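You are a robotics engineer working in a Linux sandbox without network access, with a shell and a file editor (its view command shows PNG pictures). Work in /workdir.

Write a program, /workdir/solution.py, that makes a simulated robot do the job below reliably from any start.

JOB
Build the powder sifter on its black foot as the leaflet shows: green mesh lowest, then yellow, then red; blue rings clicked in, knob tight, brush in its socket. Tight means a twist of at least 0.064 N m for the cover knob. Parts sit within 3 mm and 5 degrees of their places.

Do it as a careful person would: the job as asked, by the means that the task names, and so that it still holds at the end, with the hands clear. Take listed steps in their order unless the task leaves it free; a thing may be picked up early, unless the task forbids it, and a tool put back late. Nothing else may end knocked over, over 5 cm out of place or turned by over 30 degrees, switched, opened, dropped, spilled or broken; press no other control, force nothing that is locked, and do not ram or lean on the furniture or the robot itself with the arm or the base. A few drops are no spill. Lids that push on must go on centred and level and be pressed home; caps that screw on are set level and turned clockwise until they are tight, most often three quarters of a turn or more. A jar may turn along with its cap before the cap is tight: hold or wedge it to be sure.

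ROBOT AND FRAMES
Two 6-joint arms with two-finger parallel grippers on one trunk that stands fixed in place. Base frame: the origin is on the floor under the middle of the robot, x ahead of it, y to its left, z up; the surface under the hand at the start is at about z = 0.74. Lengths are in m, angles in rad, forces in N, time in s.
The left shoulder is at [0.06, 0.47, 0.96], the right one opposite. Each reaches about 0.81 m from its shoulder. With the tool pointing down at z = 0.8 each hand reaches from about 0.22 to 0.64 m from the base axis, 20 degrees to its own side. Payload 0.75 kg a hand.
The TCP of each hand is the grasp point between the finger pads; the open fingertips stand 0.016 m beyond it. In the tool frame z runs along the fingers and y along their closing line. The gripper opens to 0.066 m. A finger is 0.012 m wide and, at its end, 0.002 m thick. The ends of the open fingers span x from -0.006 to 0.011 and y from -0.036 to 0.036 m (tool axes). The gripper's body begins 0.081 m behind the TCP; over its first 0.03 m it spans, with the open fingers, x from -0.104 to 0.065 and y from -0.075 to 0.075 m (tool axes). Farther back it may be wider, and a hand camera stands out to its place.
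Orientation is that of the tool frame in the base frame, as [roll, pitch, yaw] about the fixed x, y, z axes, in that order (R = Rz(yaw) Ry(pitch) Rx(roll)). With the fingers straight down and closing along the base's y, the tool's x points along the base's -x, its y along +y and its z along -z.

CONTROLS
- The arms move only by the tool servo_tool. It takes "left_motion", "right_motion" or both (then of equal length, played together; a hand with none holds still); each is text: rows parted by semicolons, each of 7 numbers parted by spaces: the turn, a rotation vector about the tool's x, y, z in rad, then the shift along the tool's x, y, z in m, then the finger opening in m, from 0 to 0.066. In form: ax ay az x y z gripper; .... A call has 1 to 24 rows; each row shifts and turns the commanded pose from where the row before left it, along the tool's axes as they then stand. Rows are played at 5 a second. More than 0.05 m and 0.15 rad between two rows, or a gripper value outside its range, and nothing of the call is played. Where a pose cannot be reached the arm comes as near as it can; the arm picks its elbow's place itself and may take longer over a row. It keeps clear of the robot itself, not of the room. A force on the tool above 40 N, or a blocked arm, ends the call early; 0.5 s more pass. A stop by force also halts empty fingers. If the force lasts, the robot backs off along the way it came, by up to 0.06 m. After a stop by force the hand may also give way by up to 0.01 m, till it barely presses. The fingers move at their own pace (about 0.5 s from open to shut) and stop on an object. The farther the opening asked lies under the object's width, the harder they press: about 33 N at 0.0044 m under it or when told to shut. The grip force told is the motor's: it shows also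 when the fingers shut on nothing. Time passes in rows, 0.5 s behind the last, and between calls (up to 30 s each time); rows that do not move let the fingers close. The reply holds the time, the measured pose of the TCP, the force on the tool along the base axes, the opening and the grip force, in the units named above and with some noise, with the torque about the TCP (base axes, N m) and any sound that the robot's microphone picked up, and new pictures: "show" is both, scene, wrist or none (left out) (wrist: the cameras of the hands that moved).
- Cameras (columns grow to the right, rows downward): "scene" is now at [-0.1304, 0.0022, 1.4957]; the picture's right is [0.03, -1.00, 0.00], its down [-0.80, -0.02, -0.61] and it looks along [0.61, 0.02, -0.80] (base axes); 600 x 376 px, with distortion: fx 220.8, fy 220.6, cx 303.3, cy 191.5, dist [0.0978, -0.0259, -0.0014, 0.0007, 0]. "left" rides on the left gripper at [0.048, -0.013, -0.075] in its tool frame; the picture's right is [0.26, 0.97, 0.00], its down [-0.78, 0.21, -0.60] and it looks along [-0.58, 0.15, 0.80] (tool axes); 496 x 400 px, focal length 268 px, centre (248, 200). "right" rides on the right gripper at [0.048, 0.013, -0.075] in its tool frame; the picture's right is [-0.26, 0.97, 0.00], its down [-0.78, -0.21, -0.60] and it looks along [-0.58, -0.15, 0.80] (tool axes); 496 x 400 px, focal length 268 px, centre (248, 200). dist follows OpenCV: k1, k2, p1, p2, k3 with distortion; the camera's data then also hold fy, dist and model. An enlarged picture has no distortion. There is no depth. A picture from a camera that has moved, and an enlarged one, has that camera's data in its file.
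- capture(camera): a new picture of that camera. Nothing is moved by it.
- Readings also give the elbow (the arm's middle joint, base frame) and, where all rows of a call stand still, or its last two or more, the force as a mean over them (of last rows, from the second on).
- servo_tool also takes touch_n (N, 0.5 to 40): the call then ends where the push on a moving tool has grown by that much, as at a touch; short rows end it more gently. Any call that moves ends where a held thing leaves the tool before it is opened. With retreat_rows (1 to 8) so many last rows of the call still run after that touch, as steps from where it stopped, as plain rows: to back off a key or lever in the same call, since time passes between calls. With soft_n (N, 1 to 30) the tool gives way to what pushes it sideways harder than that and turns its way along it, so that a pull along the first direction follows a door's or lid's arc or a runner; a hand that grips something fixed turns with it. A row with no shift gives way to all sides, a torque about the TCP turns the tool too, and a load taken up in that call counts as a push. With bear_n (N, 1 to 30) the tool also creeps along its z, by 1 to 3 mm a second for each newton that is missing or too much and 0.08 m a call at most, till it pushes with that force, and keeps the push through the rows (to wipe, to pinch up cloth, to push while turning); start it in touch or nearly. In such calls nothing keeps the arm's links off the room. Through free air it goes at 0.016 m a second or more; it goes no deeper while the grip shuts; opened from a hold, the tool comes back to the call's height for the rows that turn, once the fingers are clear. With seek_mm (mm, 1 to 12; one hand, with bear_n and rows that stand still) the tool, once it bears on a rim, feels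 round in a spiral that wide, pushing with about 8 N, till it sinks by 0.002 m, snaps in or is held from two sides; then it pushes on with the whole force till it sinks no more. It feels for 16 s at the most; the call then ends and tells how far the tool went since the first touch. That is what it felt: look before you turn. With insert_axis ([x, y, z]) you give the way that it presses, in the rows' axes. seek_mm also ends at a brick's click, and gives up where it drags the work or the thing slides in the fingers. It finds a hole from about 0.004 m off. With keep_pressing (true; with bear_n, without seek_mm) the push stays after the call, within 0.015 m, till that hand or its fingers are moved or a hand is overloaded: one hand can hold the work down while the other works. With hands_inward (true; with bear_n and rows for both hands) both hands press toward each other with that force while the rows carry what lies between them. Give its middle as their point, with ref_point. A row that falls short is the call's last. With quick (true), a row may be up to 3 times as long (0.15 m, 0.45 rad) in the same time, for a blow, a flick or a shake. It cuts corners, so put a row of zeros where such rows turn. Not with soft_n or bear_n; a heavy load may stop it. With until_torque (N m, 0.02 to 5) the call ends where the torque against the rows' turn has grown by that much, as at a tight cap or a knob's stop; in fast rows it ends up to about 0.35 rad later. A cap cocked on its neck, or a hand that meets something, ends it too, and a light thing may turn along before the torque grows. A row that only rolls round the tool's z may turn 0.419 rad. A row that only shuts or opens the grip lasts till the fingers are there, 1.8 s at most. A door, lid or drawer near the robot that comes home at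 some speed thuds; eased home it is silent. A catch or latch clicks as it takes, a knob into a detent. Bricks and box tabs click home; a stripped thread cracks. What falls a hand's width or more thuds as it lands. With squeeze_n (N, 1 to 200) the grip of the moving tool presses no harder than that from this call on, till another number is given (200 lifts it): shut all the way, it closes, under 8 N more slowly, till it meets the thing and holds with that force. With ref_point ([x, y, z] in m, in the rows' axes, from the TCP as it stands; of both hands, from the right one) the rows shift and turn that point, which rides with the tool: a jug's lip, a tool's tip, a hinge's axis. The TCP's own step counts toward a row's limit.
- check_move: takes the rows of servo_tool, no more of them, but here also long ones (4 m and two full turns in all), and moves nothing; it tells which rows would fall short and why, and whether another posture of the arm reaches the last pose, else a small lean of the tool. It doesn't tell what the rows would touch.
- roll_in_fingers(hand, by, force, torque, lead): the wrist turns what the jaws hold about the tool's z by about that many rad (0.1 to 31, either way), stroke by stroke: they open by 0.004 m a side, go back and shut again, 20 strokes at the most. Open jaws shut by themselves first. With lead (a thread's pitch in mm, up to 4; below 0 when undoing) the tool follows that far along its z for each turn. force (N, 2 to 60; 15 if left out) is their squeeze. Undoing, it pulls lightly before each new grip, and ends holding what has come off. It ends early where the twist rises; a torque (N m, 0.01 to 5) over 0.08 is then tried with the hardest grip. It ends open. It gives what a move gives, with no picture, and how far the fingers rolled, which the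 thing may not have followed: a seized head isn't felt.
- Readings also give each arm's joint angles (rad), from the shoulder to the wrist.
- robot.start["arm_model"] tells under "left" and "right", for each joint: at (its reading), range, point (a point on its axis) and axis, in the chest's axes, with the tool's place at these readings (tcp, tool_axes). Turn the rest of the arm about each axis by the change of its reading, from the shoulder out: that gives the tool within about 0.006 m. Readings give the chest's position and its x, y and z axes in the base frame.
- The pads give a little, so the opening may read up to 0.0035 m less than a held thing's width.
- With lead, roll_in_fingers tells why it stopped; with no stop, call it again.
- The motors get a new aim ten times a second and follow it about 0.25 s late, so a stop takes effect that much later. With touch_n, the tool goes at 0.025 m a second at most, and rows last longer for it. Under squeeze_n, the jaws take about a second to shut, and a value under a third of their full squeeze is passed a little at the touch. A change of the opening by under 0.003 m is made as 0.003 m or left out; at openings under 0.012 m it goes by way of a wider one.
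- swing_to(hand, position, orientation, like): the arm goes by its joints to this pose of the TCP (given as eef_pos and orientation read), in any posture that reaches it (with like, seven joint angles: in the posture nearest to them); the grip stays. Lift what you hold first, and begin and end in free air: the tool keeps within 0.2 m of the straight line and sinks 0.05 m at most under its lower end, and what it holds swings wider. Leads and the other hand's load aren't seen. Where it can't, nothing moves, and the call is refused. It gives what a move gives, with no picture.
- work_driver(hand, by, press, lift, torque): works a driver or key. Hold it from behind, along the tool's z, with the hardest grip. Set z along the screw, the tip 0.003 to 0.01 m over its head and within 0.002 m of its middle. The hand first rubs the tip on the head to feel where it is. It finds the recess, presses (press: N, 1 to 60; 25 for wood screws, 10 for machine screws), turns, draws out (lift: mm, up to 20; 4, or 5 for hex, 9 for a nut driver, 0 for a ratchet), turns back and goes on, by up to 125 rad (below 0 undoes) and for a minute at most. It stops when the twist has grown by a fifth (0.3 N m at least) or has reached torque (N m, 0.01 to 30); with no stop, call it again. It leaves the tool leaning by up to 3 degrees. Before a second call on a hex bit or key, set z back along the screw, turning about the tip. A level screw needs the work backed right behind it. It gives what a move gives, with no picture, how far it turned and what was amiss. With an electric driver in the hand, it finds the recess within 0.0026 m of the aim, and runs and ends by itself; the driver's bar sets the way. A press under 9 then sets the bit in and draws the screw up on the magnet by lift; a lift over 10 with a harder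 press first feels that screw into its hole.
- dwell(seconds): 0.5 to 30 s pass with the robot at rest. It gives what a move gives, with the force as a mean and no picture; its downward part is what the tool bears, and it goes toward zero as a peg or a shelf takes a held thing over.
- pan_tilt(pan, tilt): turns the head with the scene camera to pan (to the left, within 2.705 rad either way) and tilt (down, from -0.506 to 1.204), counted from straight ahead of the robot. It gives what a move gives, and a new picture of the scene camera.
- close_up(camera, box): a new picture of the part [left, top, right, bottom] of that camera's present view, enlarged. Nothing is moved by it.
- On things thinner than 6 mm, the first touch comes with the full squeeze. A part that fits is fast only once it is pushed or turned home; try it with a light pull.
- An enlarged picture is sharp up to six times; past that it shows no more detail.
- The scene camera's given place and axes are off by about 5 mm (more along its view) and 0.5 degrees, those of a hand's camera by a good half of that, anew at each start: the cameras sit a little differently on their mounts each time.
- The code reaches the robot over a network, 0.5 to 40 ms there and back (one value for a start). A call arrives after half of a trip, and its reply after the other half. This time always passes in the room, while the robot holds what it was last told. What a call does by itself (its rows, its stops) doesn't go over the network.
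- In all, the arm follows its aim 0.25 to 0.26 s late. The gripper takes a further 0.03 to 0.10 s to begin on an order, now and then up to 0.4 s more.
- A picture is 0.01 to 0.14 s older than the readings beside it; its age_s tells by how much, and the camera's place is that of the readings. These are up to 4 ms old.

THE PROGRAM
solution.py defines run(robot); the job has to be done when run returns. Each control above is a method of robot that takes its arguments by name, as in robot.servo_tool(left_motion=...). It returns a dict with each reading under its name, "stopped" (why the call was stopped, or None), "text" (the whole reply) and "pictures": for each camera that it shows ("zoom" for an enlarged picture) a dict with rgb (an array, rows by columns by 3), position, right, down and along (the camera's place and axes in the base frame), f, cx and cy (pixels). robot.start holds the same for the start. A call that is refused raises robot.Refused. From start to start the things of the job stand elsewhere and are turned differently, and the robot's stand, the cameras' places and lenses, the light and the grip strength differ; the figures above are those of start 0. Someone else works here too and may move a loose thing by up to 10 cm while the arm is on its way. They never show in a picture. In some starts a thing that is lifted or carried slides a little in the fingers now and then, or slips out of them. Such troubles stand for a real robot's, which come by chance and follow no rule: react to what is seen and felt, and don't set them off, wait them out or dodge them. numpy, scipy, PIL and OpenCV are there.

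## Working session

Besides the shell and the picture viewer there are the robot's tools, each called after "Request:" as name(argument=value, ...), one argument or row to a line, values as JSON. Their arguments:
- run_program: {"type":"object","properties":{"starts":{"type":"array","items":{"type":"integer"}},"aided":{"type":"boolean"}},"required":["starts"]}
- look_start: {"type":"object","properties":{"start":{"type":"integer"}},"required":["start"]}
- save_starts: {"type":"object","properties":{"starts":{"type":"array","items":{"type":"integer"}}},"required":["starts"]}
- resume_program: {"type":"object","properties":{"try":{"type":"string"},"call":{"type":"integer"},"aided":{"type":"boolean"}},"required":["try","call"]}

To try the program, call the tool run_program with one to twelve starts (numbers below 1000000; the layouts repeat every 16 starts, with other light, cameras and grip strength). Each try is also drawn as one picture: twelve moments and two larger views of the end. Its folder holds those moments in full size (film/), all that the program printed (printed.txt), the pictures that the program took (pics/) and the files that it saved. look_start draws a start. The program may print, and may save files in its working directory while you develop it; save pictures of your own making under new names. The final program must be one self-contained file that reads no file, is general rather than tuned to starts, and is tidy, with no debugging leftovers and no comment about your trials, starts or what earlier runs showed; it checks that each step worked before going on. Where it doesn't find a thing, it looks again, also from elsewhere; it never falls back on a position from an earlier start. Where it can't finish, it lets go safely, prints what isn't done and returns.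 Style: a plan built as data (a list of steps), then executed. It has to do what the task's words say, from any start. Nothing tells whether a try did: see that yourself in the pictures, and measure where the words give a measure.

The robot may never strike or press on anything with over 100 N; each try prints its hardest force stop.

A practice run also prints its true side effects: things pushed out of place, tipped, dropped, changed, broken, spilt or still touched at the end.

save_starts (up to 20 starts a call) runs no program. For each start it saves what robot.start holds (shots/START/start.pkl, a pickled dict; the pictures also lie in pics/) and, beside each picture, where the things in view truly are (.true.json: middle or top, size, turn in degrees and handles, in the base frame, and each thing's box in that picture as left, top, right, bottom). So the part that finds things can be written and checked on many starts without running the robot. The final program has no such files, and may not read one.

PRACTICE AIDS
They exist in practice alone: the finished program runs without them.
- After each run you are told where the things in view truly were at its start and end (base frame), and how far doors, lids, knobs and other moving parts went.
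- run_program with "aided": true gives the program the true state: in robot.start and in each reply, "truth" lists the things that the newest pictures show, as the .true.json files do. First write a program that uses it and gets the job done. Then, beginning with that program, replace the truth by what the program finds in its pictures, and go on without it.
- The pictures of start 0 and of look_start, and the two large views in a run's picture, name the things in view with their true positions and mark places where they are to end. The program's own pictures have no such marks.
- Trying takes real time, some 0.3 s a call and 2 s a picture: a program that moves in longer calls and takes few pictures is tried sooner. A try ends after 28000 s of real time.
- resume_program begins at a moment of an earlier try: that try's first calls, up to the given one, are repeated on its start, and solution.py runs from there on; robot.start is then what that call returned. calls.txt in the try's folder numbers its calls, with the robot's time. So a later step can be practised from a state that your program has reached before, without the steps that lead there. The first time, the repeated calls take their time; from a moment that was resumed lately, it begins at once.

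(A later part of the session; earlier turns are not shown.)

```bash
cd /workdir; python - <<'EOF'
import cv2
im=cv2.imread('start0/pics/000_scene.png'); print(im.shape)
cv2.imwrite('pics/m.png',cv2.resize(im,None,fx=2,fy=2,interpolation=cv2.INTER_CUBIC))
EOF
ls start0 start0/pics; cat start0/pics/000_scene.json | head -c 1500; for s in 134 131 96; do echo; echo == $s; grep -h TRUTH runs/019_start$s/log.txt | sed -E 's/.*TRUTH//; s/ tilt 0//g' | awk 'NR%3==1 || NR>19' | cut -c1-150; done
```

```text
(376, 600, 3)
start0:
pics

start0/pics:
000_left.json
000_left.png
000_right.json
000_right.png
000_scene.json
000_scene.png
{"position": [-0.1304, 0.0022, 1.4957], "right": [0.029, -0.9996, 0.0], "down": [-0.7954, -0.023, -0.6056], "along": [0.6054, 0.0175, -0.7957], "f": 220.8, "cx": 303.3, "cy": 191.5, "fy": 220.6, "dist": [0.0978, -0.0259, -0.0014, 0.0007, 0], "model": "radial", "age_s": 0.104}
== 134
  knob [0.489, -0.011, 0.833] yaw -17.0 | cover [0.489, -0.011, 0.812] yaw -91.0 | r pan [0.489, -0.01, 0.784] yaw -144.0
  knob [0.489, -0.01, 0.832] yaw 8.0 | cover [0.489, -0.01, 0.812] yaw -91.0 | r pan [0.489, -0.011, 0.784] yaw -145.0
  knob [0.488, -0.011, 0.831] yaw 25.0 | cover [0.488, -0.011, 0.812] yaw -94.0 | r pan [0.489, -0.011, 0.784] yaw -145.0
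  knob [0.488, -0.01, 0.83] yaw 52.0 | cover [0.488, -0.01, 0.812] yaw -98.0 | r pan [0.489, -0.011, 0.784] yaw -146.0
  knob [0.487, -0.011, 0.829] yaw 72.0 | cover [0.487, -0.011, 0.812] yaw -101.0 | r pan [0.489, -0.011, 0.784] yaw -146.0
  knob [0.487, -0.011, 0.829] yaw 97.0 | cover [0.487, -0.011, 0.812] yaw -102.0 | r pan [0.489, -0.011, 0.784] yaw -147.0
  knob [0.487, -0.011, 0.828] yaw 113.0 | cover [0.487, -0.011, 0.812] yaw -102.0 | r pan [0.488, -0.011, 0.784] yaw -147.0
  knob [0.487, -0.011, 0.827] yaw 2.0 | cover [0.487, -0.011, 0.812] yaw -102.0 | r pan [0.488, -0.011, 0.784] yaw -147.0
  knob [0.488, -0.01, 0.827] yaw -80.0 | cover [0.488, -0.01, 0.812] yaw -154.0 | r pan [0.488, -0.011, 0.784] yaw -150.0
  knob [0.488, -0.01, 0.827] yaw -171.0 | cover [0.488, -0.01, 0.812] yaw 115.0 | r pan [0.488, -0.011, 0.784] yaw -152.0
  knob [0.486, -0.011, 0.827] yaw 100.0 | cover [0.486, -0.011, 0.812] yaw 26.0 | r pan [0.488, -0.011, 0.784] yaw -154.0
  knob [0.487, -0.011, 0.827] yaw 9.0 | cover [0.487, -0.011, 0.812] yaw -65.0 | r pan [0.488, -0.011, 0.784] yaw -156.0

== 131
  knob [0.539, -0.01, 0.833] yaw 114.0 | cover [0.539, -0.01, 0.812] yaw 140.0 | r pan [0.54, -0.009, 0.784] yaw -130.0
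  knob [0.539, -0.012, 0.833] yaw -131.0 | cover [0.539, -0.012, 0.812] yaw 139.0 | r pan [0.539, -0.011, 0.784] yaw -131.0
  knob [0.539, -0.012, 0.832] yaw -12.0 | cover [0.539, -0.012, 0.812] yaw 138.0 | r pan [0.539, -0.011, 0.784] yaw -131.0
  knob [0.538, -0.012, 0.831] yaw 111.0 | cover [0.538, -0.012, 0.812] yaw 138.0 | r pan [0.539, -0.011, 0.784] yaw -132.0
  knob [0.538, -0.012, 0.83] yaw -137.0 | cover [0.538, -0.012, 0.812] yaw 137.0 | r pan [0.539, -0.011, 0.784] yaw -133.0
  knob [0.537, -0.011, 0.83] yaw -21.0 | cover [0.537, -0.011, 0.812] yaw 137.0 | r pan [0.539, -0.011, 0.784] yaw -133.0
  knob [0.537, -0.012, 0.829] yaw 89.0 | cover [0.537, -0.012, 0.812] yaw 136.0 | r pan [0.538, -0.012, 0.784] yaw -134.0
  knob [0.537, -0.011, 0.829] yaw 11.0 | cover [0.537, -0.011, 0.812] yaw 136.0 | r pan [0.538, -0.011, 0.784] yaw -134.0
  knob [0.537, -0.012, 0.829] yaw -68.0 | cover [0.537, -0.012, 0.812] yaw 135.0 | r pan [0.538, -0.012, 0.784] yaw -135.0
  knob [0.537, -0.011, 0.828] yaw -154.0 | cover [0.537, -0.011, 0.812] yaw 135.0 | r pan [0.538, -0.012, 0.784] yaw -135.0
  knob [0.537, -0.012, 0.828] yaw 123.0 | cover [0.537, -0.012, 0.812] yaw 134.0 | r pan [0.538, -0.012, 0.784] yaw -135.0
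  knob [0.537, -0.011, 0.828] yaw 42.0 | cover [0.537, -0.011, 0.812] yaw 135.0 | r pan [0.538, -0.011, 0.784] yaw -135.0
  knob [0.536, -0.011, 0.828] yaw -31.0 | cover [0.536, -0.011, 0.812] yaw 135.0 | r pan [0.538, -0.011, 0.784] yaw -135.0
  knob [0.536, -0.011, 0.828] yaw -112.0 | cover [0.536, -0.011, 0.812] yaw 135.0 | r pan [0.538, -0.011, 0.784] yaw -135.0
  knob [0.536, -0.01, 0.827] yaw 159.0 | cover [0.536, -0.01, 0.812] yaw 135.0 | r pan [0.538, -0.011, 0.784] yaw -135.0

== 96
  knob [0.49, -0.109, 0.833] yaw 177.0 | cover [0.49, -0.109, 0.812] yaw -152.0 | r pan [0.489, -0.11, 0.784] yaw -56.0
  knob [0.49, -0.109, 0.832] yaw -163.0 | cover [0.49, -0.109, 0.812] yaw -158.0 | r pan [0.49, -0.11, 0.784] yaw -58.0
  knob [0.49, -0.109, 0.831] yaw -140.0 | cover [0.49, -0.109, 0.812] yaw -167.0 | r pan [0.49, -0.11, 0.784] yaw -59.0
  knob [0.489, -0.109, 0.83] yaw -125.0 | cover [0.489, -0.109, 0.812] yaw -178.0 | r pan [0.489, -0.109, 0.784] yaw -59.0
  knob [0.49, -0.108, 0.829] yaw -109.0 | cover [0.49, -0.108, 0.812] yaw 175.0 | r pan [0.49, -0.109, 0.784] yaw -61.0
  knob [0.49, -0.108, 0.829] yaw -92.0 | cover [0.49, -0.108, 0.812] yaw 166.0 | r pan [0.49, -0.109, 0.784] yaw -63.0
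  knob [0.49, -0.108, 0.828] yaw -75.0 | cover [0.49, -0.108, 0.812] yaw 159.0 | r pan [0.49, -0.109, 0.784] yaw -62.0
  knob [0.489, -0.108, 0.827] yaw 173.0 | cover [0.489, -0.108, 0.812] yaw 157.0 | r pan [0.489, -0.109, 0.784] yaw -63.0
  knob [0.49, -0.107, 0.827] yaw 60.0 | cover [0.49, -0.107, 0.812] yaw 92.0 | r pan [0.49, -0.109, 0.784] yaw -64.0
  knob [0.49, -0.107, 0.827] yaw -49.0 | cover [0.49, -0.107, 0.812] yaw -18.0 | r pan [0.49, -0.108, 0.784] yaw -66.0
  knob [0.49, -0.107, 0.827] yaw -163.0 | cover [0.49, -0.107, 0.812] yaw -131.0 | r pan [0.49, -0.108, 0.784] yaw -66.0
  knob [0.49, -0.107, 0.827] yaw 87.0 | cover [0.49, -0.107, 0.812] yaw 118.0 | r pan [0.49, -0.108, 0.784] yaw -67.0
```

View /workdir/pics/m.png

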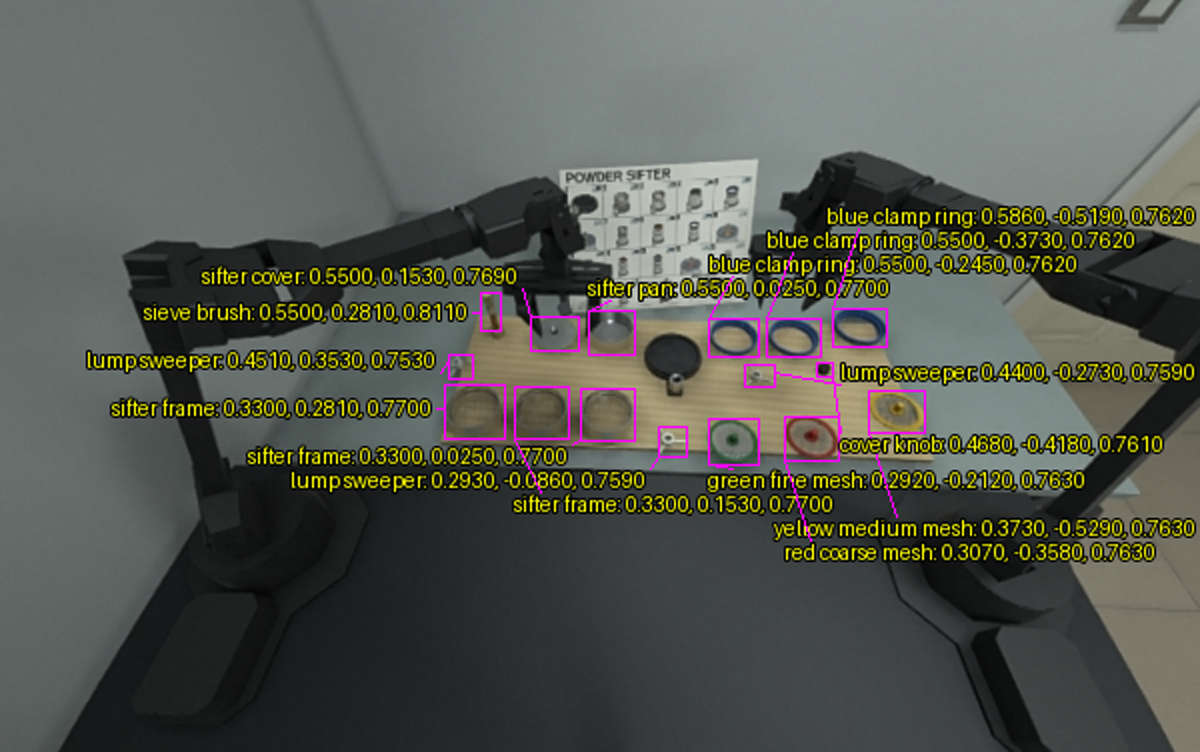

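```bash
cd /workdir/dev; wc -l src/*.py; cat src/a_head.py src/b_parts.py
```

```text
  136 src/a_head.py
  104 src/b_parts.py
  266 src/c_vision.py
  276 src/d_arm.py
  245 src/e_room.py
  109 src/f_survey.py
  270 src/g_place.py
  445 src/h_work.py
   57 src/z_main.py
 1908 total
"""Builds the powder sifter on its foot, part by part, as the leaflet shows.

Every part is a solid of revolution, so its pose is found by fitting its rims
to the edges in a picture.  One hand carries a part while the camera of the
other watches it against the stack.  Lengths are in m and angles in rad, but
for the part drawings, which are in mm.
"""
import copy
from collections import Counter
from functools import cached_property
from itertools import cycle, product

import cv2
import numpy as np
from scipy.spatial import ConvexHull
from scipy.spatial.distance import cdist
from scipy.spatial.transform import Rotation

MM = 0.001
DEG = np.pi / 180
UP = np.array([0.0, 0.0, 1.0])
BOARD = 0.752           # height of the board that the parts lie on
TABLE = 0.740
LEAFLET = 0.16          # how far behind the foot's middle the leaflet stands
WIDE = 0.066            # widest opening of the fingers
ATTEMPTS = 8            # at each step
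OTHER = {'left': 'right', 'right': 'left'}


class Setback(Exception):
    """A move or a check did not turn out as it should."""


class Refusal(Setback):
    """The robot refused a call, and has not moved."""


class Lost(Setback):
    """A part is not where it was thought to be."""


# ---------------------------------------------------------------- geometry

def norm(v):
    return float(np.linalg.norm(v))


def unit(v):
    v = np.asarray(v, float)
    return v / (np.linalg.norm(v, axis=-1, keepdims=True) + 1e-12)


def turn(rotvec):
    return Rotation.from_rotvec(np.asarray(rotvec, float)).as_matrix()


def rotvec(matrix):
    return Rotation.from_matrix(matrix).as_rotvec()


def swing_between(a, b):
    """The shortest turn that takes the direction a to b, as a rotation vector."""
    c = np.cross(a, b)
    return unit(c) * np.arctan2(norm(c), np.dot(a, b))


def heading(azimuth):
    return np.array([np.cos(azimuth), np.sin(azimuth), 0.0])


def azimuth_of(v):
    return float(np.arctan2(v[1], v[0]))


def wrap(angle):
    return (angle + np.pi) % (2 * np.pi) - np.pi


def about(axis, angle):
    c, s = np.cos(angle), np.sin(angle)
    i, j = (axis + 1) % 3, (axis + 2) % 3
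    m = np.eye(3)
    m[i, i], m[i, j], m[j, i], m[j, j] = c, -s, s, c
    return m


def tool_axes(azimuth, lean):
    """Axes of a tool that closes level and leans from straight down towards the azimuth."""
    return about(2, azimuth) @ about(1, -lean) @ np.diag([-1.0, 1.0, -1.0])


class Pose:
    """A place p and axes R.  For a part, p is the middle of its underside and z its axis."""

    def __init__(self, p, R=None):
        self.p = np.array(p, float)
        self.R = np.eye(3) if R is None else np.array(R, float)

    @classmethod
    def standing(cls, p, axis):
        return cls(p, turn(swing_between(UP, unit(axis))))

    @property
    def axis(self):
        return self.R[:, 2]

    @property
    def tilt(self):
        return float(np.arccos(np.clip(self.R[2, 2], -1, 1)))

    def __mul__(self, other):
        return Pose(self.out(other.p), self.R @ other.R)

    def inverse(self):
        return Pose(-self.p @ self.R, self.R.T)

    def out(self, points):
        return np.asarray(points) @ self.R.T + self.p

    def into(self, points):
        return (np.asarray(points) - self.p) @ self.R

    def shifted(self, by):
        return Pose(self.p + by, self.R)

    def raised(self, by):
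        return self.shifted(self.axis * by)

    def turned(self, by, centre):
        m = turn(by)
        return Pose(centre + m @ (self.p - centre), m @ self.R)

    def towards(self, other, share):
        return Pose(self.p + share * (other.p - self.p),
                    self.R @ turn(share * rotvec(self.R.T @ other.R)))

# ------------------------------------------------------------------- parts

class Shape:
    """The drawing of a round part, in mm above its underside.

    tubes (inner radius, outer radius, low, high) are its bulk, rims (radius, height) the circles
    that show as edges, and walls (radius, low, high) the cylinders whose sides show.  pinch tells
    how it is taken: the radius of the pinched wall (0 for a pin or hub), the height of the
    fingertips and the thickness between them.  spokes (radius, height) bound what else stands out.
    """

    def __init__(self, name, tubes, rims=(), walls=(), middle=None, pinch=(0, 0, 0), spokes=(), lines=()):
        self.name = name
        self.tubes = np.reshape(tubes, (-1, 4)) * MM
        self.rims = np.reshape(rims, (-1, 2)) * MM
        self.walls = np.reshape(walls, (-1, 3)) * MM
        self.lines = np.reshape(lines, (-1, 2, 3)) * MM
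        self.bulk = np.vstack([self.tubes[:, [1, 3]], np.reshape(spokes, (-1, 2)) * MM])
        self.radius, self.height = self.tubes[:, [1, 3]].max(0, initial=0)
        self.middle = self.height if middle is None else middle * MM
        self.pinch_radius, self.pinch_height, self.thickness = np.array(pinch) * MM
        self.opening = self.thickness + 22 * MM
        self.small = bool(self.radius < 30 * MM)
        self.hulls = []

    def in_fingers(self, tool, opening):
        """This shape with the fingers of a tool at that pose in its frame, which hide some of it."""
        both = copy.copy(self)
        for side in (-1, 1):
            corners = np.vstack([finger_edges(opening, side, back) for back in (0, 40, 72)])
            both.hulls = both.hulls + [ConvexHull(tool.out(corners)).equations - [0, 0, 0, 0.8 * MM]]
        return both


FOOT = Shape('foot', [(0, 61.5, 0, 12), (51, 58, 12, 21)],
             [(58, 22.3), (52.7, 22.7), (50.8, 20.4), (62, 11.7), (61.3, 0), (58.1, 14.4)], [(62, 1, 11)])
SOCKET = Shape('socket', [(7.5, 12.6, 0, 26)],
               [(12.25, 26.5), (9.4, 26.6), (7.4, 24.4), (12.6, 0), (12.65, 26)], [(12.6, 1, 25)])
PAN = Shape('pan', [(48, 50, 2, 36), (0, 48, 0, 3)], [(50, 36), (47.95, 36), (50, 2)], [(50, 3, 35)],
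            pinch=(49, 24, 2))
FRAME = Shape('frame', [(47.5, 50, 25, 37), (43, 50, 7, 25), (43, 46.5, 0, 7)],
              [(50, 37), (47.75, 37), (43, 25), (47, 25), (43, 0), (50, 7)], [(50, 8, 36)], pinch=(46.5, 19.5, 7))
MESH = Shape('mesh', [(38.2, 46.5, 0, 4), (0, 12, 0, 4), (0, 5.9, 4, 22)],
             [(46.5, 4), (38.2, 4), (12, 4), (4.3, 22), (5.9, 20.5), (46.5, 0.8)], [(5.9, 5, 20)],
             middle=4, pinch=(0, 11.5, 11.8))
RING = Shape('ring', [(47.5, 51.5, 11.6, 19.3), (43, 51.5, 7.3, 11.6), (43, 46.5, 0, 7.3)],
             [(51.5, 19.3), (48, 19.3), (43, 11.55), (46.9, 11.6), (43, 0), (51.5, 7.3)], [(51.5, 8, 19)],
             pinch=(47.2, 9.5, 8.5))
SWEEPER = Shape('sweeper', [(6.6, 11, 0, 14)], [(11, 13.6), (7.6, 14), (6.6, 12.9), (10.9, -0.2)], [(11, 5, 13)],
                pinch=(0, 9, 22), spokes=[(37, 5)])
COVER = Shape('cover', [(0, 51, 6, 10), (0, 20, 10, 12), (43, 46.5, 0, 6), (0, 8, 10, 23), (0, 3, 23, 34)],
              [(51, 10), (51, 6), (8, 13), (8, 23), (2, 34)], [(8, 14, 22), (2.9, 24, 33)],
              middle=10, pinch=(0, 18, 16))
KNOB = Shape('knob', [(0, 12.4, 0, 14), (0, 10, 14, 18)], [(10.05, 18), (12.6, 13.9), (12.65, 0)], [(12.6, 1, 13)],
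             pinch=(0, 8, 25))
BRUSH = Shape('brush', [(0, 6.5, 1, 70), (0, 7.5, 70, 88), (0, 8, 88, 119)],
              [(7.5, 70.3), (7.5, 88), (8.5, 119), (5, 0)], [(6.6, 26, 68), (7.6, 72, 86)],
              middle=70, pinch=(0, 50, 13), spokes=[(14, 25), (12, 119)])

SOCKET_ON_FOOT = np.array([-86, 0, 17]) * MM
NOTHING = Shape('nothing', [])
HERE = Pose(np.zeros(3))
TIP = np.array([3.7, 0, 16]) * MM       # between the fingertips, in the tool's frame
HEEL = np.array([8.5, 0, 16]) * MM      # their lowest edge when the tool leans


def finger_edges(opening, side, back):
    """Points on the four long edges of a finger, that many mm behind its tip, in the tool's frame."""
    across = np.array([(-1.1, -0.1), (8.5, -0.1), (8.6, 2.05), (-1.1, 2.0)])
    slopes = np.array([(-0.357, 0.097), (0.207, 0.097), (0.207, 0.422), (-0.357, 0.3)])
    x, y = (across + back * slopes).T
    return np.column_stack([x, side * (y + opening / MM / 2), np.full(4, 16.0 - back)]) * MM


def fingertips(opening):
    """The edges by which the fingertips show to their own camera."""
    lines = []
    for side in (-1, 1):
        tip, near, far = (finger_edges(opening, side, back) for back in (0, 20, 30))
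        lines += [(tip[0], far[0]), (tip[0], tip[1]), (tip[2], near[2])]
    return Shape('fingertips', [], middle=16, lines=np.array(lines) / MM)


def hand_points(opening):
    """Points that span the hand with its cameras, in the tool's frame."""
    points = [finger_edges(opening, side, back) for side in (-1, 1) for back in (0, 10, 22, 36, 52, 70)]
    for box in ([(-35, 35), (-75, 75), (-111, -81)], [(35, 65), (-28, 28), (-105, -68)],
                [(-104, -50), (-25, 25), (-150, -84)], [(-40, 40), (-40, 40), (-220, -130)]):
        ticks = [np.linspace(low, high, int((high - low) / 30) + 2) for low, high in box]
        points.append(np.stack(np.meshgrid(*ticks), -1).reshape(-1, 3) * MM)
    return np.vstack(points)


class Grasp:
    """A tool's pose in the frame of a part.  A wall is pinched on that side of the tool's heading."""

    def __init__(self, shape, azimuth, lean, side):
        self.azimuth, self.lean, self.side = azimuth, lean, side
        R = tool_axes(azimuth, lean)
        ahead, aside = 2 * MM * np.tan(lean), 0.0
        if shape.pinch_radius:
            ahead = 0.35 * (shape.height - shape.pinch_height + 3 * MM) * np.tan(lean + 12 * DEG)
            aside = side * np.sqrt(shape.pinch_radius ** 2 - ahead ** 2)
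        self.tool = Pose(ahead * heading(azimuth) + aside * R[:, 1] + shape.pinch_height * UP - R @ TIP, R)
```

```bash
cd /workdir/dev; cat src/g_place.py
```

```text
# ----------------------------------------------------------------- placing

class Hold:
    """A thing in a hand."""

    def __init__(self, arm, thing, grasp):
        self.arm, self.thing = arm, thing
        self.lean, self.side = grasp.lean, grasp.side
        tool = Grasp(thing.shape, 0, grasp.lean, grasp.side).tool
        self.shape = thing.shape.in_fingers(tool, max(arm.width, thing.shape.thickness - MM))
        self.nominal = self.offset = tool.inverse()      # the part in the tool's frame: as meant, and as seen

    @property
    def pose(self):
        return self.arm.pose * self.offset

    @property
    def firm(self):
        return self.arm.width > 0.5 * MM

    def check(self):
        if not self.firm:
            raise Setback('the %s has slipped out' % self.shape.name)

    def body(self):
        rings = [around(self.offset, radius, top, top) for radius, top in self.shape.bulk]
        return np.vstack([hand_points(self.arm.width), around(self.offset, self.shape.radius), *rings])

    def measure(self, view, tool):
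        """Finds a small part between the fingers in the view of their own camera."""
        shape, view = self.thing.shape, view.within(tool * self.nominal)
        found = fit(shape, HERE, [view], np.array([3, 0.7, 3]) * MM, np.array([1.5, 6]) * DEG)
        if found.score < 0.42:
            found = find(shape, HERE, view, 0.015, np.array([3, 12]) * DEG)
        if found.score < 0.42:
            raise Setback('the %s is not seen in the fingers' % shape.name)
        self.offset = self.nominal * found.pose


def as_hiders(things):
    return [(thing.shape, thing.pose) for thing in things]


class Eye:
    """A hand's camera, whose pictures an anchor ties to marks: parts of the stack that they show."""

    def __init__(self, arm):
        self.arm = arm
        self.anchor = HERE                      # from that hand's readings to the room

    @property
    def place(self):
        return (self.anchor * self.arm.pose * self.arm.mount).p

    def look(self, margin, *things):
        points = [around(thing.pose, thing.shape.radius + margin, -margin, thing.shape.height + margin) for thing in things]
        return self.arm.rig.look(self.arm.side, np.vstack(points), self.anchor)

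    def tie(self, view, mark, reach, tilt, stack):
        """Moves the anchor so that the mark is in its place; returns the view, moved with it."""
        hiders = as_hiders(thing for thing in stack if thing is not mark)
        found = find(mark.shape, mark.pose, view, reach, 0.1 * DEG if mark.shape.small else tilt, hiders)
        if found.score < 0.32:
            raise Setback('the %s is not seen in its place' % mark.shape.name)
        error = Pose.standing(found.pose.p, found.pose.axis) * mark.pose.inverse()
        self.anchor = error.inverse() * self.anchor
        return view.within(error)

    def settle_on(self, marks, stack, reach=0.035):
        """Ties the anchor to the first mark, roughly and then finely, and then to the others."""
        for mark, reach, tilt in [(marks[0], reach, 4 * DEG), (marks[0], 0.006, DEG)] + [(mark, 0.014, 0) for mark in marks[1:]]:
            self.tie(self.look(reach, mark), mark, reach, tilt, stack)


class Placing:
    """A held part on its way to its seat, seen by the other hand's camera and, if small, by its own too."""

    def __init__(self, step, base, marks, stack, hold, watcher, own):
        self.step, self.base, self.marks, self.stack = step, base, marks, stack
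        self.hold, self.arm, self.watcher, self.own = hold, hold.arm, watcher, own
        self.seen = None

    @property
    def seat(self):
        return self.base.pose.raised(self.step.seat)

    @property
    def held(self):
        return Thing(self.hold.shape, self.own.anchor * self.hold.pose)

    @property
    def height(self):
        return self.seen.p[2] - self.seat.p[2]

    def see(self):
        """Finds the held part anew; returns the way from it to its seat."""
        self.hold.check()
        ranges = ((0.006, 2 * DEG), (0.03, 6 * DEG))[self.seen is None:]
        ways = [self.see_twofold] * self.hold.shape.small + [self.see_from_aside]
        for way, (reach, tilt) in product(ways, ranges):
            try:
                self.seen = way(reach, tilt)
            except Setback as setback:
                log('   no sight', way.__name__, setback)  #DBG
                continue
            log('   gap', (self.seat.p - self.seen.p) * 1e3, 'tilt', self.seen.axis[:2] / DEG, self.arm.read('wrist_force'), 'w %.1f' % (self.arm.width * 1e3))  #DBG
            return self.seat.p - self.seen.p
        raise Setback('the %s is not seen in the fingers' % self.step.name)

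    def aside(self, reach, tilt):
        held = self.held
        return find(held.shape, held.pose, self.watcher.look(reach + 2 * MM, held), reach, tilt, as_hiders(self.stack))

    def see_from_aside(self, reach, tilt):
        """Finds the part with the watching camera alone, and corrects the holding hand's place by it."""
        found = self.aside(reach, tilt)
        if found.score < 0.3:
            raise Setback('the %s is not seen' % self.step.name)
        tool = found.pose * self.hold.offset.inverse()
        self.own.anchor = self.own.anchor.shifted(tool.p - (self.own.anchor * self.arm.pose).p)
        self.hold.offset = (self.own.anchor * self.arm.pose).inverse() * found.pose
        return found.pose

    def see_twofold(self, reach, tilt):
        """Finds the part and the marks with the holding hand's camera, and crosses its sight with the watcher's."""
        own, base = self.own, self.base
        view = own.look(reach, *self.marks, self.held)
        self.hold.measure(view, own.anchor * self.arm.pose)
        view.blinds.append((self.hold.thing.shape, self.held.pose))
        for mark in self.marks:
            view = own.tie(view, mark, max(reach, 0.012 * mark.shape.small), tilt, self.stack)
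        if base not in self.marks:
            hiders = as_hiders(thing for thing in self.stack if thing is not base)
            found = fit(base.shape, base.pose, [view], np.array([1, 1, 0.2]) * MM, 0.1 * DEG, hiders)
            base.pose = base.pose.shifted((found.pose.p - base.pose.p) * [1, 1, 0] * (0.6 if found.score > 0.4 else 0))
        near, far = self.held.pose, self.aside(0.008, 2 * DEG)
        if far.score > 0.42:
            sights = unit(near.p - np.array([own.place, self.watcher.place]))
            first, second = (np.eye(3) - 0.96 * np.outer(sight, sight) for sight in sights)
            log('   twofold', (far.pose.p - near.p) * 1e3, (far.pose.axis - near.axis)[:2] / DEG)  #DBG
            own.anchor = own.anchor.shifted(np.linalg.solve(first + second, second @ (far.pose.p - near.p)))
        return self.held.pose

    def shift(self, by):
        """The aim shifted by a vector of the room."""
        return self.arm.aim.shifted(by @ self.own.anchor.R)

    def line_up(self):
        """Brings the part level and true just over its first touch."""
        step = self.step
        for attempt in range(10):
            miss = self.see() + UP * (step.depth + (4 if attempt else 10) * MM)
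            level = self.seen.tilt < step.slant * (1 + 0.05 * attempt)
            if attempt and level and norm(miss[:2]) < step.play * (1 + 0.1 * attempt) and self.height > step.depth:
                return
            gain = 1.0 if attempt < 2 else 0.7
            aim = self.shift(gain * miss + UP * step.shape.radius * max(np.sin(self.seen.tilt) - 0.1, 0))
            righting = swing_between(self.seen.axis, UP) @ self.own.anchor.R
            steady = attempt > 1 and self.seen.tilt < 0.6 * step.slant
            self.arm.come_down_to(aim.turned(righting * (0 if steady else gain), (aim * self.hold.offset).p))
        raise Setback('the %s would not line up' % step.name)

    def sink(self, height):
        """Lowers the part to about that height over its seat; tells whether it went there, and stayed level."""
        for _ in range(3):
            before = self.height
            self.arm.glide(self.shift((self.seat.p - self.seen.p) * [0.5, 0.5, 1] + UP * height), step=0.003)
            self.see()
            if self.height < height + 1.2 * MM or self.height > before - 0.5 * MM or self.seen.tilt > 2.5 * self.step.slant:
                break
        return self.height < height + 2 * MM and self.seen.tilt < 2.5 * self.step.slant

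    def lower(self):
        """Lowers the part till little is left of its way, and begins anew if it catches at its first touch."""
        step = self.step
        for _ in range(4):
            self.line_up()
            if self.sink(step.depth - 4 * MM):
                if self.height > step.left + 1.5 * MM:
                    self.sink(step.left)
                return
            self.arm.rise(UP * max(step.depth + 0.012 - self.height, 0.005))
        raise Setback('the %s catches on the %s' % (step.name, self.base.shape.name))


class Screwing:
    """Turns the knob home.  A leaning wrist can't roll it, so the whole hand goes round it, stroke by stroke."""
    PRESS, SQUEEZE = 8, 15      # N: the push keeps the cover from turning along, and the grip slips before the thread

    def __init__(self, arm, knob, seat, tools):
        self.arm, self.seat, self.tools = arm, seat, tools
        self.knob, self.height = knob, 5 * MM       # its pose by the arm's readings, and its height over its seat
        self.poses = [knob * tool for tool in tools]
        joints = np.array([arm.model.joints(pose) for pose in self.poses])
        self.leads = np.tanh(np.gradient(joints, axis=0) / 0.008) * 0.62 * Arm.FRICTION

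    def aims(self, sense):
        """The aims for the stroke, forward or back, which lead each joint by its friction."""
        joints = [self.arm.solve(pose) for pose in self.poses]
        return [self.arm.model.forward(q - self.arm.sag(q) + sense * lead) for q, lead in zip(joints, self.leads)]

    def see(self, reach=0.008):
        """Finds the cover, and the knob on its axis."""
        guess = self.knob.raised(-self.seat - self.height)
        view = self.arm.rig.look(self.arm.side, around(guess, COVER.radius + reach, 0, 0.05))
        cover = find(COVER, guess, view, reach, 2 * DEG + 2 * reach, [(KNOB, self.knob)])
        knob = fit(KNOB, cover.pose.raised(self.seat + self.height), [view], np.array([0.5, 0.5, 2]) * MM, 0.1 * DEG)
        log('   knob on cover', (cover.pose.into(knob.pose.p) - [0, 0, self.seat]) * 1e3, 'scores %.2f %.2f' % (cover.score, knob.score))  #DBG
        if min(cover.score, knob.score) < 0.33:
            raise Setback('the knob is not seen on the cover')
        self.knob = Pose.standing(knob.pose.p, cover.pose.axis)
        self.height = cover.pose.into(knob.pose.p)[2] - self.seat

    def go(self, aims, **options):
        if self.arm.follow(aims, **options):
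            raise Setback('the %s arm was stopped at the knob' % self.arm.side)

    def approach(self):
        """Comes down from over the knob with wide open fingers, and goes to the stroke's beginning."""
        middle = len(self.tools) // 2
        self.arm.grip(0.056, 2)
        self.see(0.03)
        self.see()
        self.poses = [self.knob.raised(0.01) * tool for tool in self.tools]
        self.arm.glide(self.aims(-1)[middle], step=0.012)
        self.go(self.aims(-1)[middle::-1])

    def rehearse(self):
        """Goes through a stroke with open fingers, and corrects its poses by what is seen; returns the worst miss."""
        aims, stations = self.aims(1), range(1, len(self.tools), 1)
        reached, knobs = [], []
        for index in stations:
            self.go([aims[index]])
            reached.append(self.arm.pose)
            if index % 3 == 1 or index == stations[-1]:
                self.see()
                knobs.append((index, *self.knob.p, *self.knob.axis))
        indices, *columns = np.transpose(knobs)
        worst = 0
        for index, pose in zip(stations, reached):
            knob = np.array([np.interp(index, indices, column) for column in columns])
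            wanted = Pose.standing(knob[:3], knob[3:]) * self.tools[index]
            miss, twist = wanted.p - pose.p, rotvec(wanted.R @ pose.R.T) * [1, 1, 0]
            log('   station', index, 'K', knob[:3] * 1e3, knob[3:5] / DEG, 'miss', miss * 1e3, twist / DEG)  #DBG
            self.poses[index] = self.poses[index].turned(twist, self.poses[index].p).shifted(miss)
            worst = max(worst, norm(miss))
        self.poses[0] = self.poses[1] * self.tools[1].inverse() * self.tools[0]
        self.go(self.aims(-1)[::-1])
        return worst

    def stroke(self):
        """Grips, turns while pressing down, lets go and looks; returns the twist that was read."""
        arm, aims, before = self.arm, self.aims(1), self.height
        pressed = [arm.pressing(aim, self.PRESS) for aim in aims]
        self.go(aims[:2])
        arm.grip(0.0, 1, squeeze_n=self.SQUEEZE)
        if abs(arm.width - KNOB.thickness) > 5 * MM:
            raise Setback('the knob is not between the fingers')
        log('   gripped w %.1f' % (arm.width * 1e3), arm.read('grip_force'), arm.read('ft_torque'), arm.read('wrist_force'))  #DBG
        self.go([aims[1].towards(pressed[1], 0.6)] + pressed[2:])
        twist = arm.read('ft_torque') @ self.knob.axis
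        log('   turned w %.1f' % (arm.width * 1e3), 'twist %.3f' % twist, arm.read('ft_torque'), arm.read('wrist_force'), 'lag', (arm.pose.p - (self.knob * self.tools[-1]).p) * 1e3, rotvec(arm.pose.R @ (self.knob * self.tools[-1]).R.T) / DEG)  #DBG
        self.go([aims[-1]])
        arm.grip(KNOB.thickness + 14 * MM, 1, squeeze_n=200)
        self.see()
        self.poses = [pose.shifted(UP * (self.height - before)) for pose in self.poses]
        self.go(self.aims(-1)[::-1])
        return twist
```

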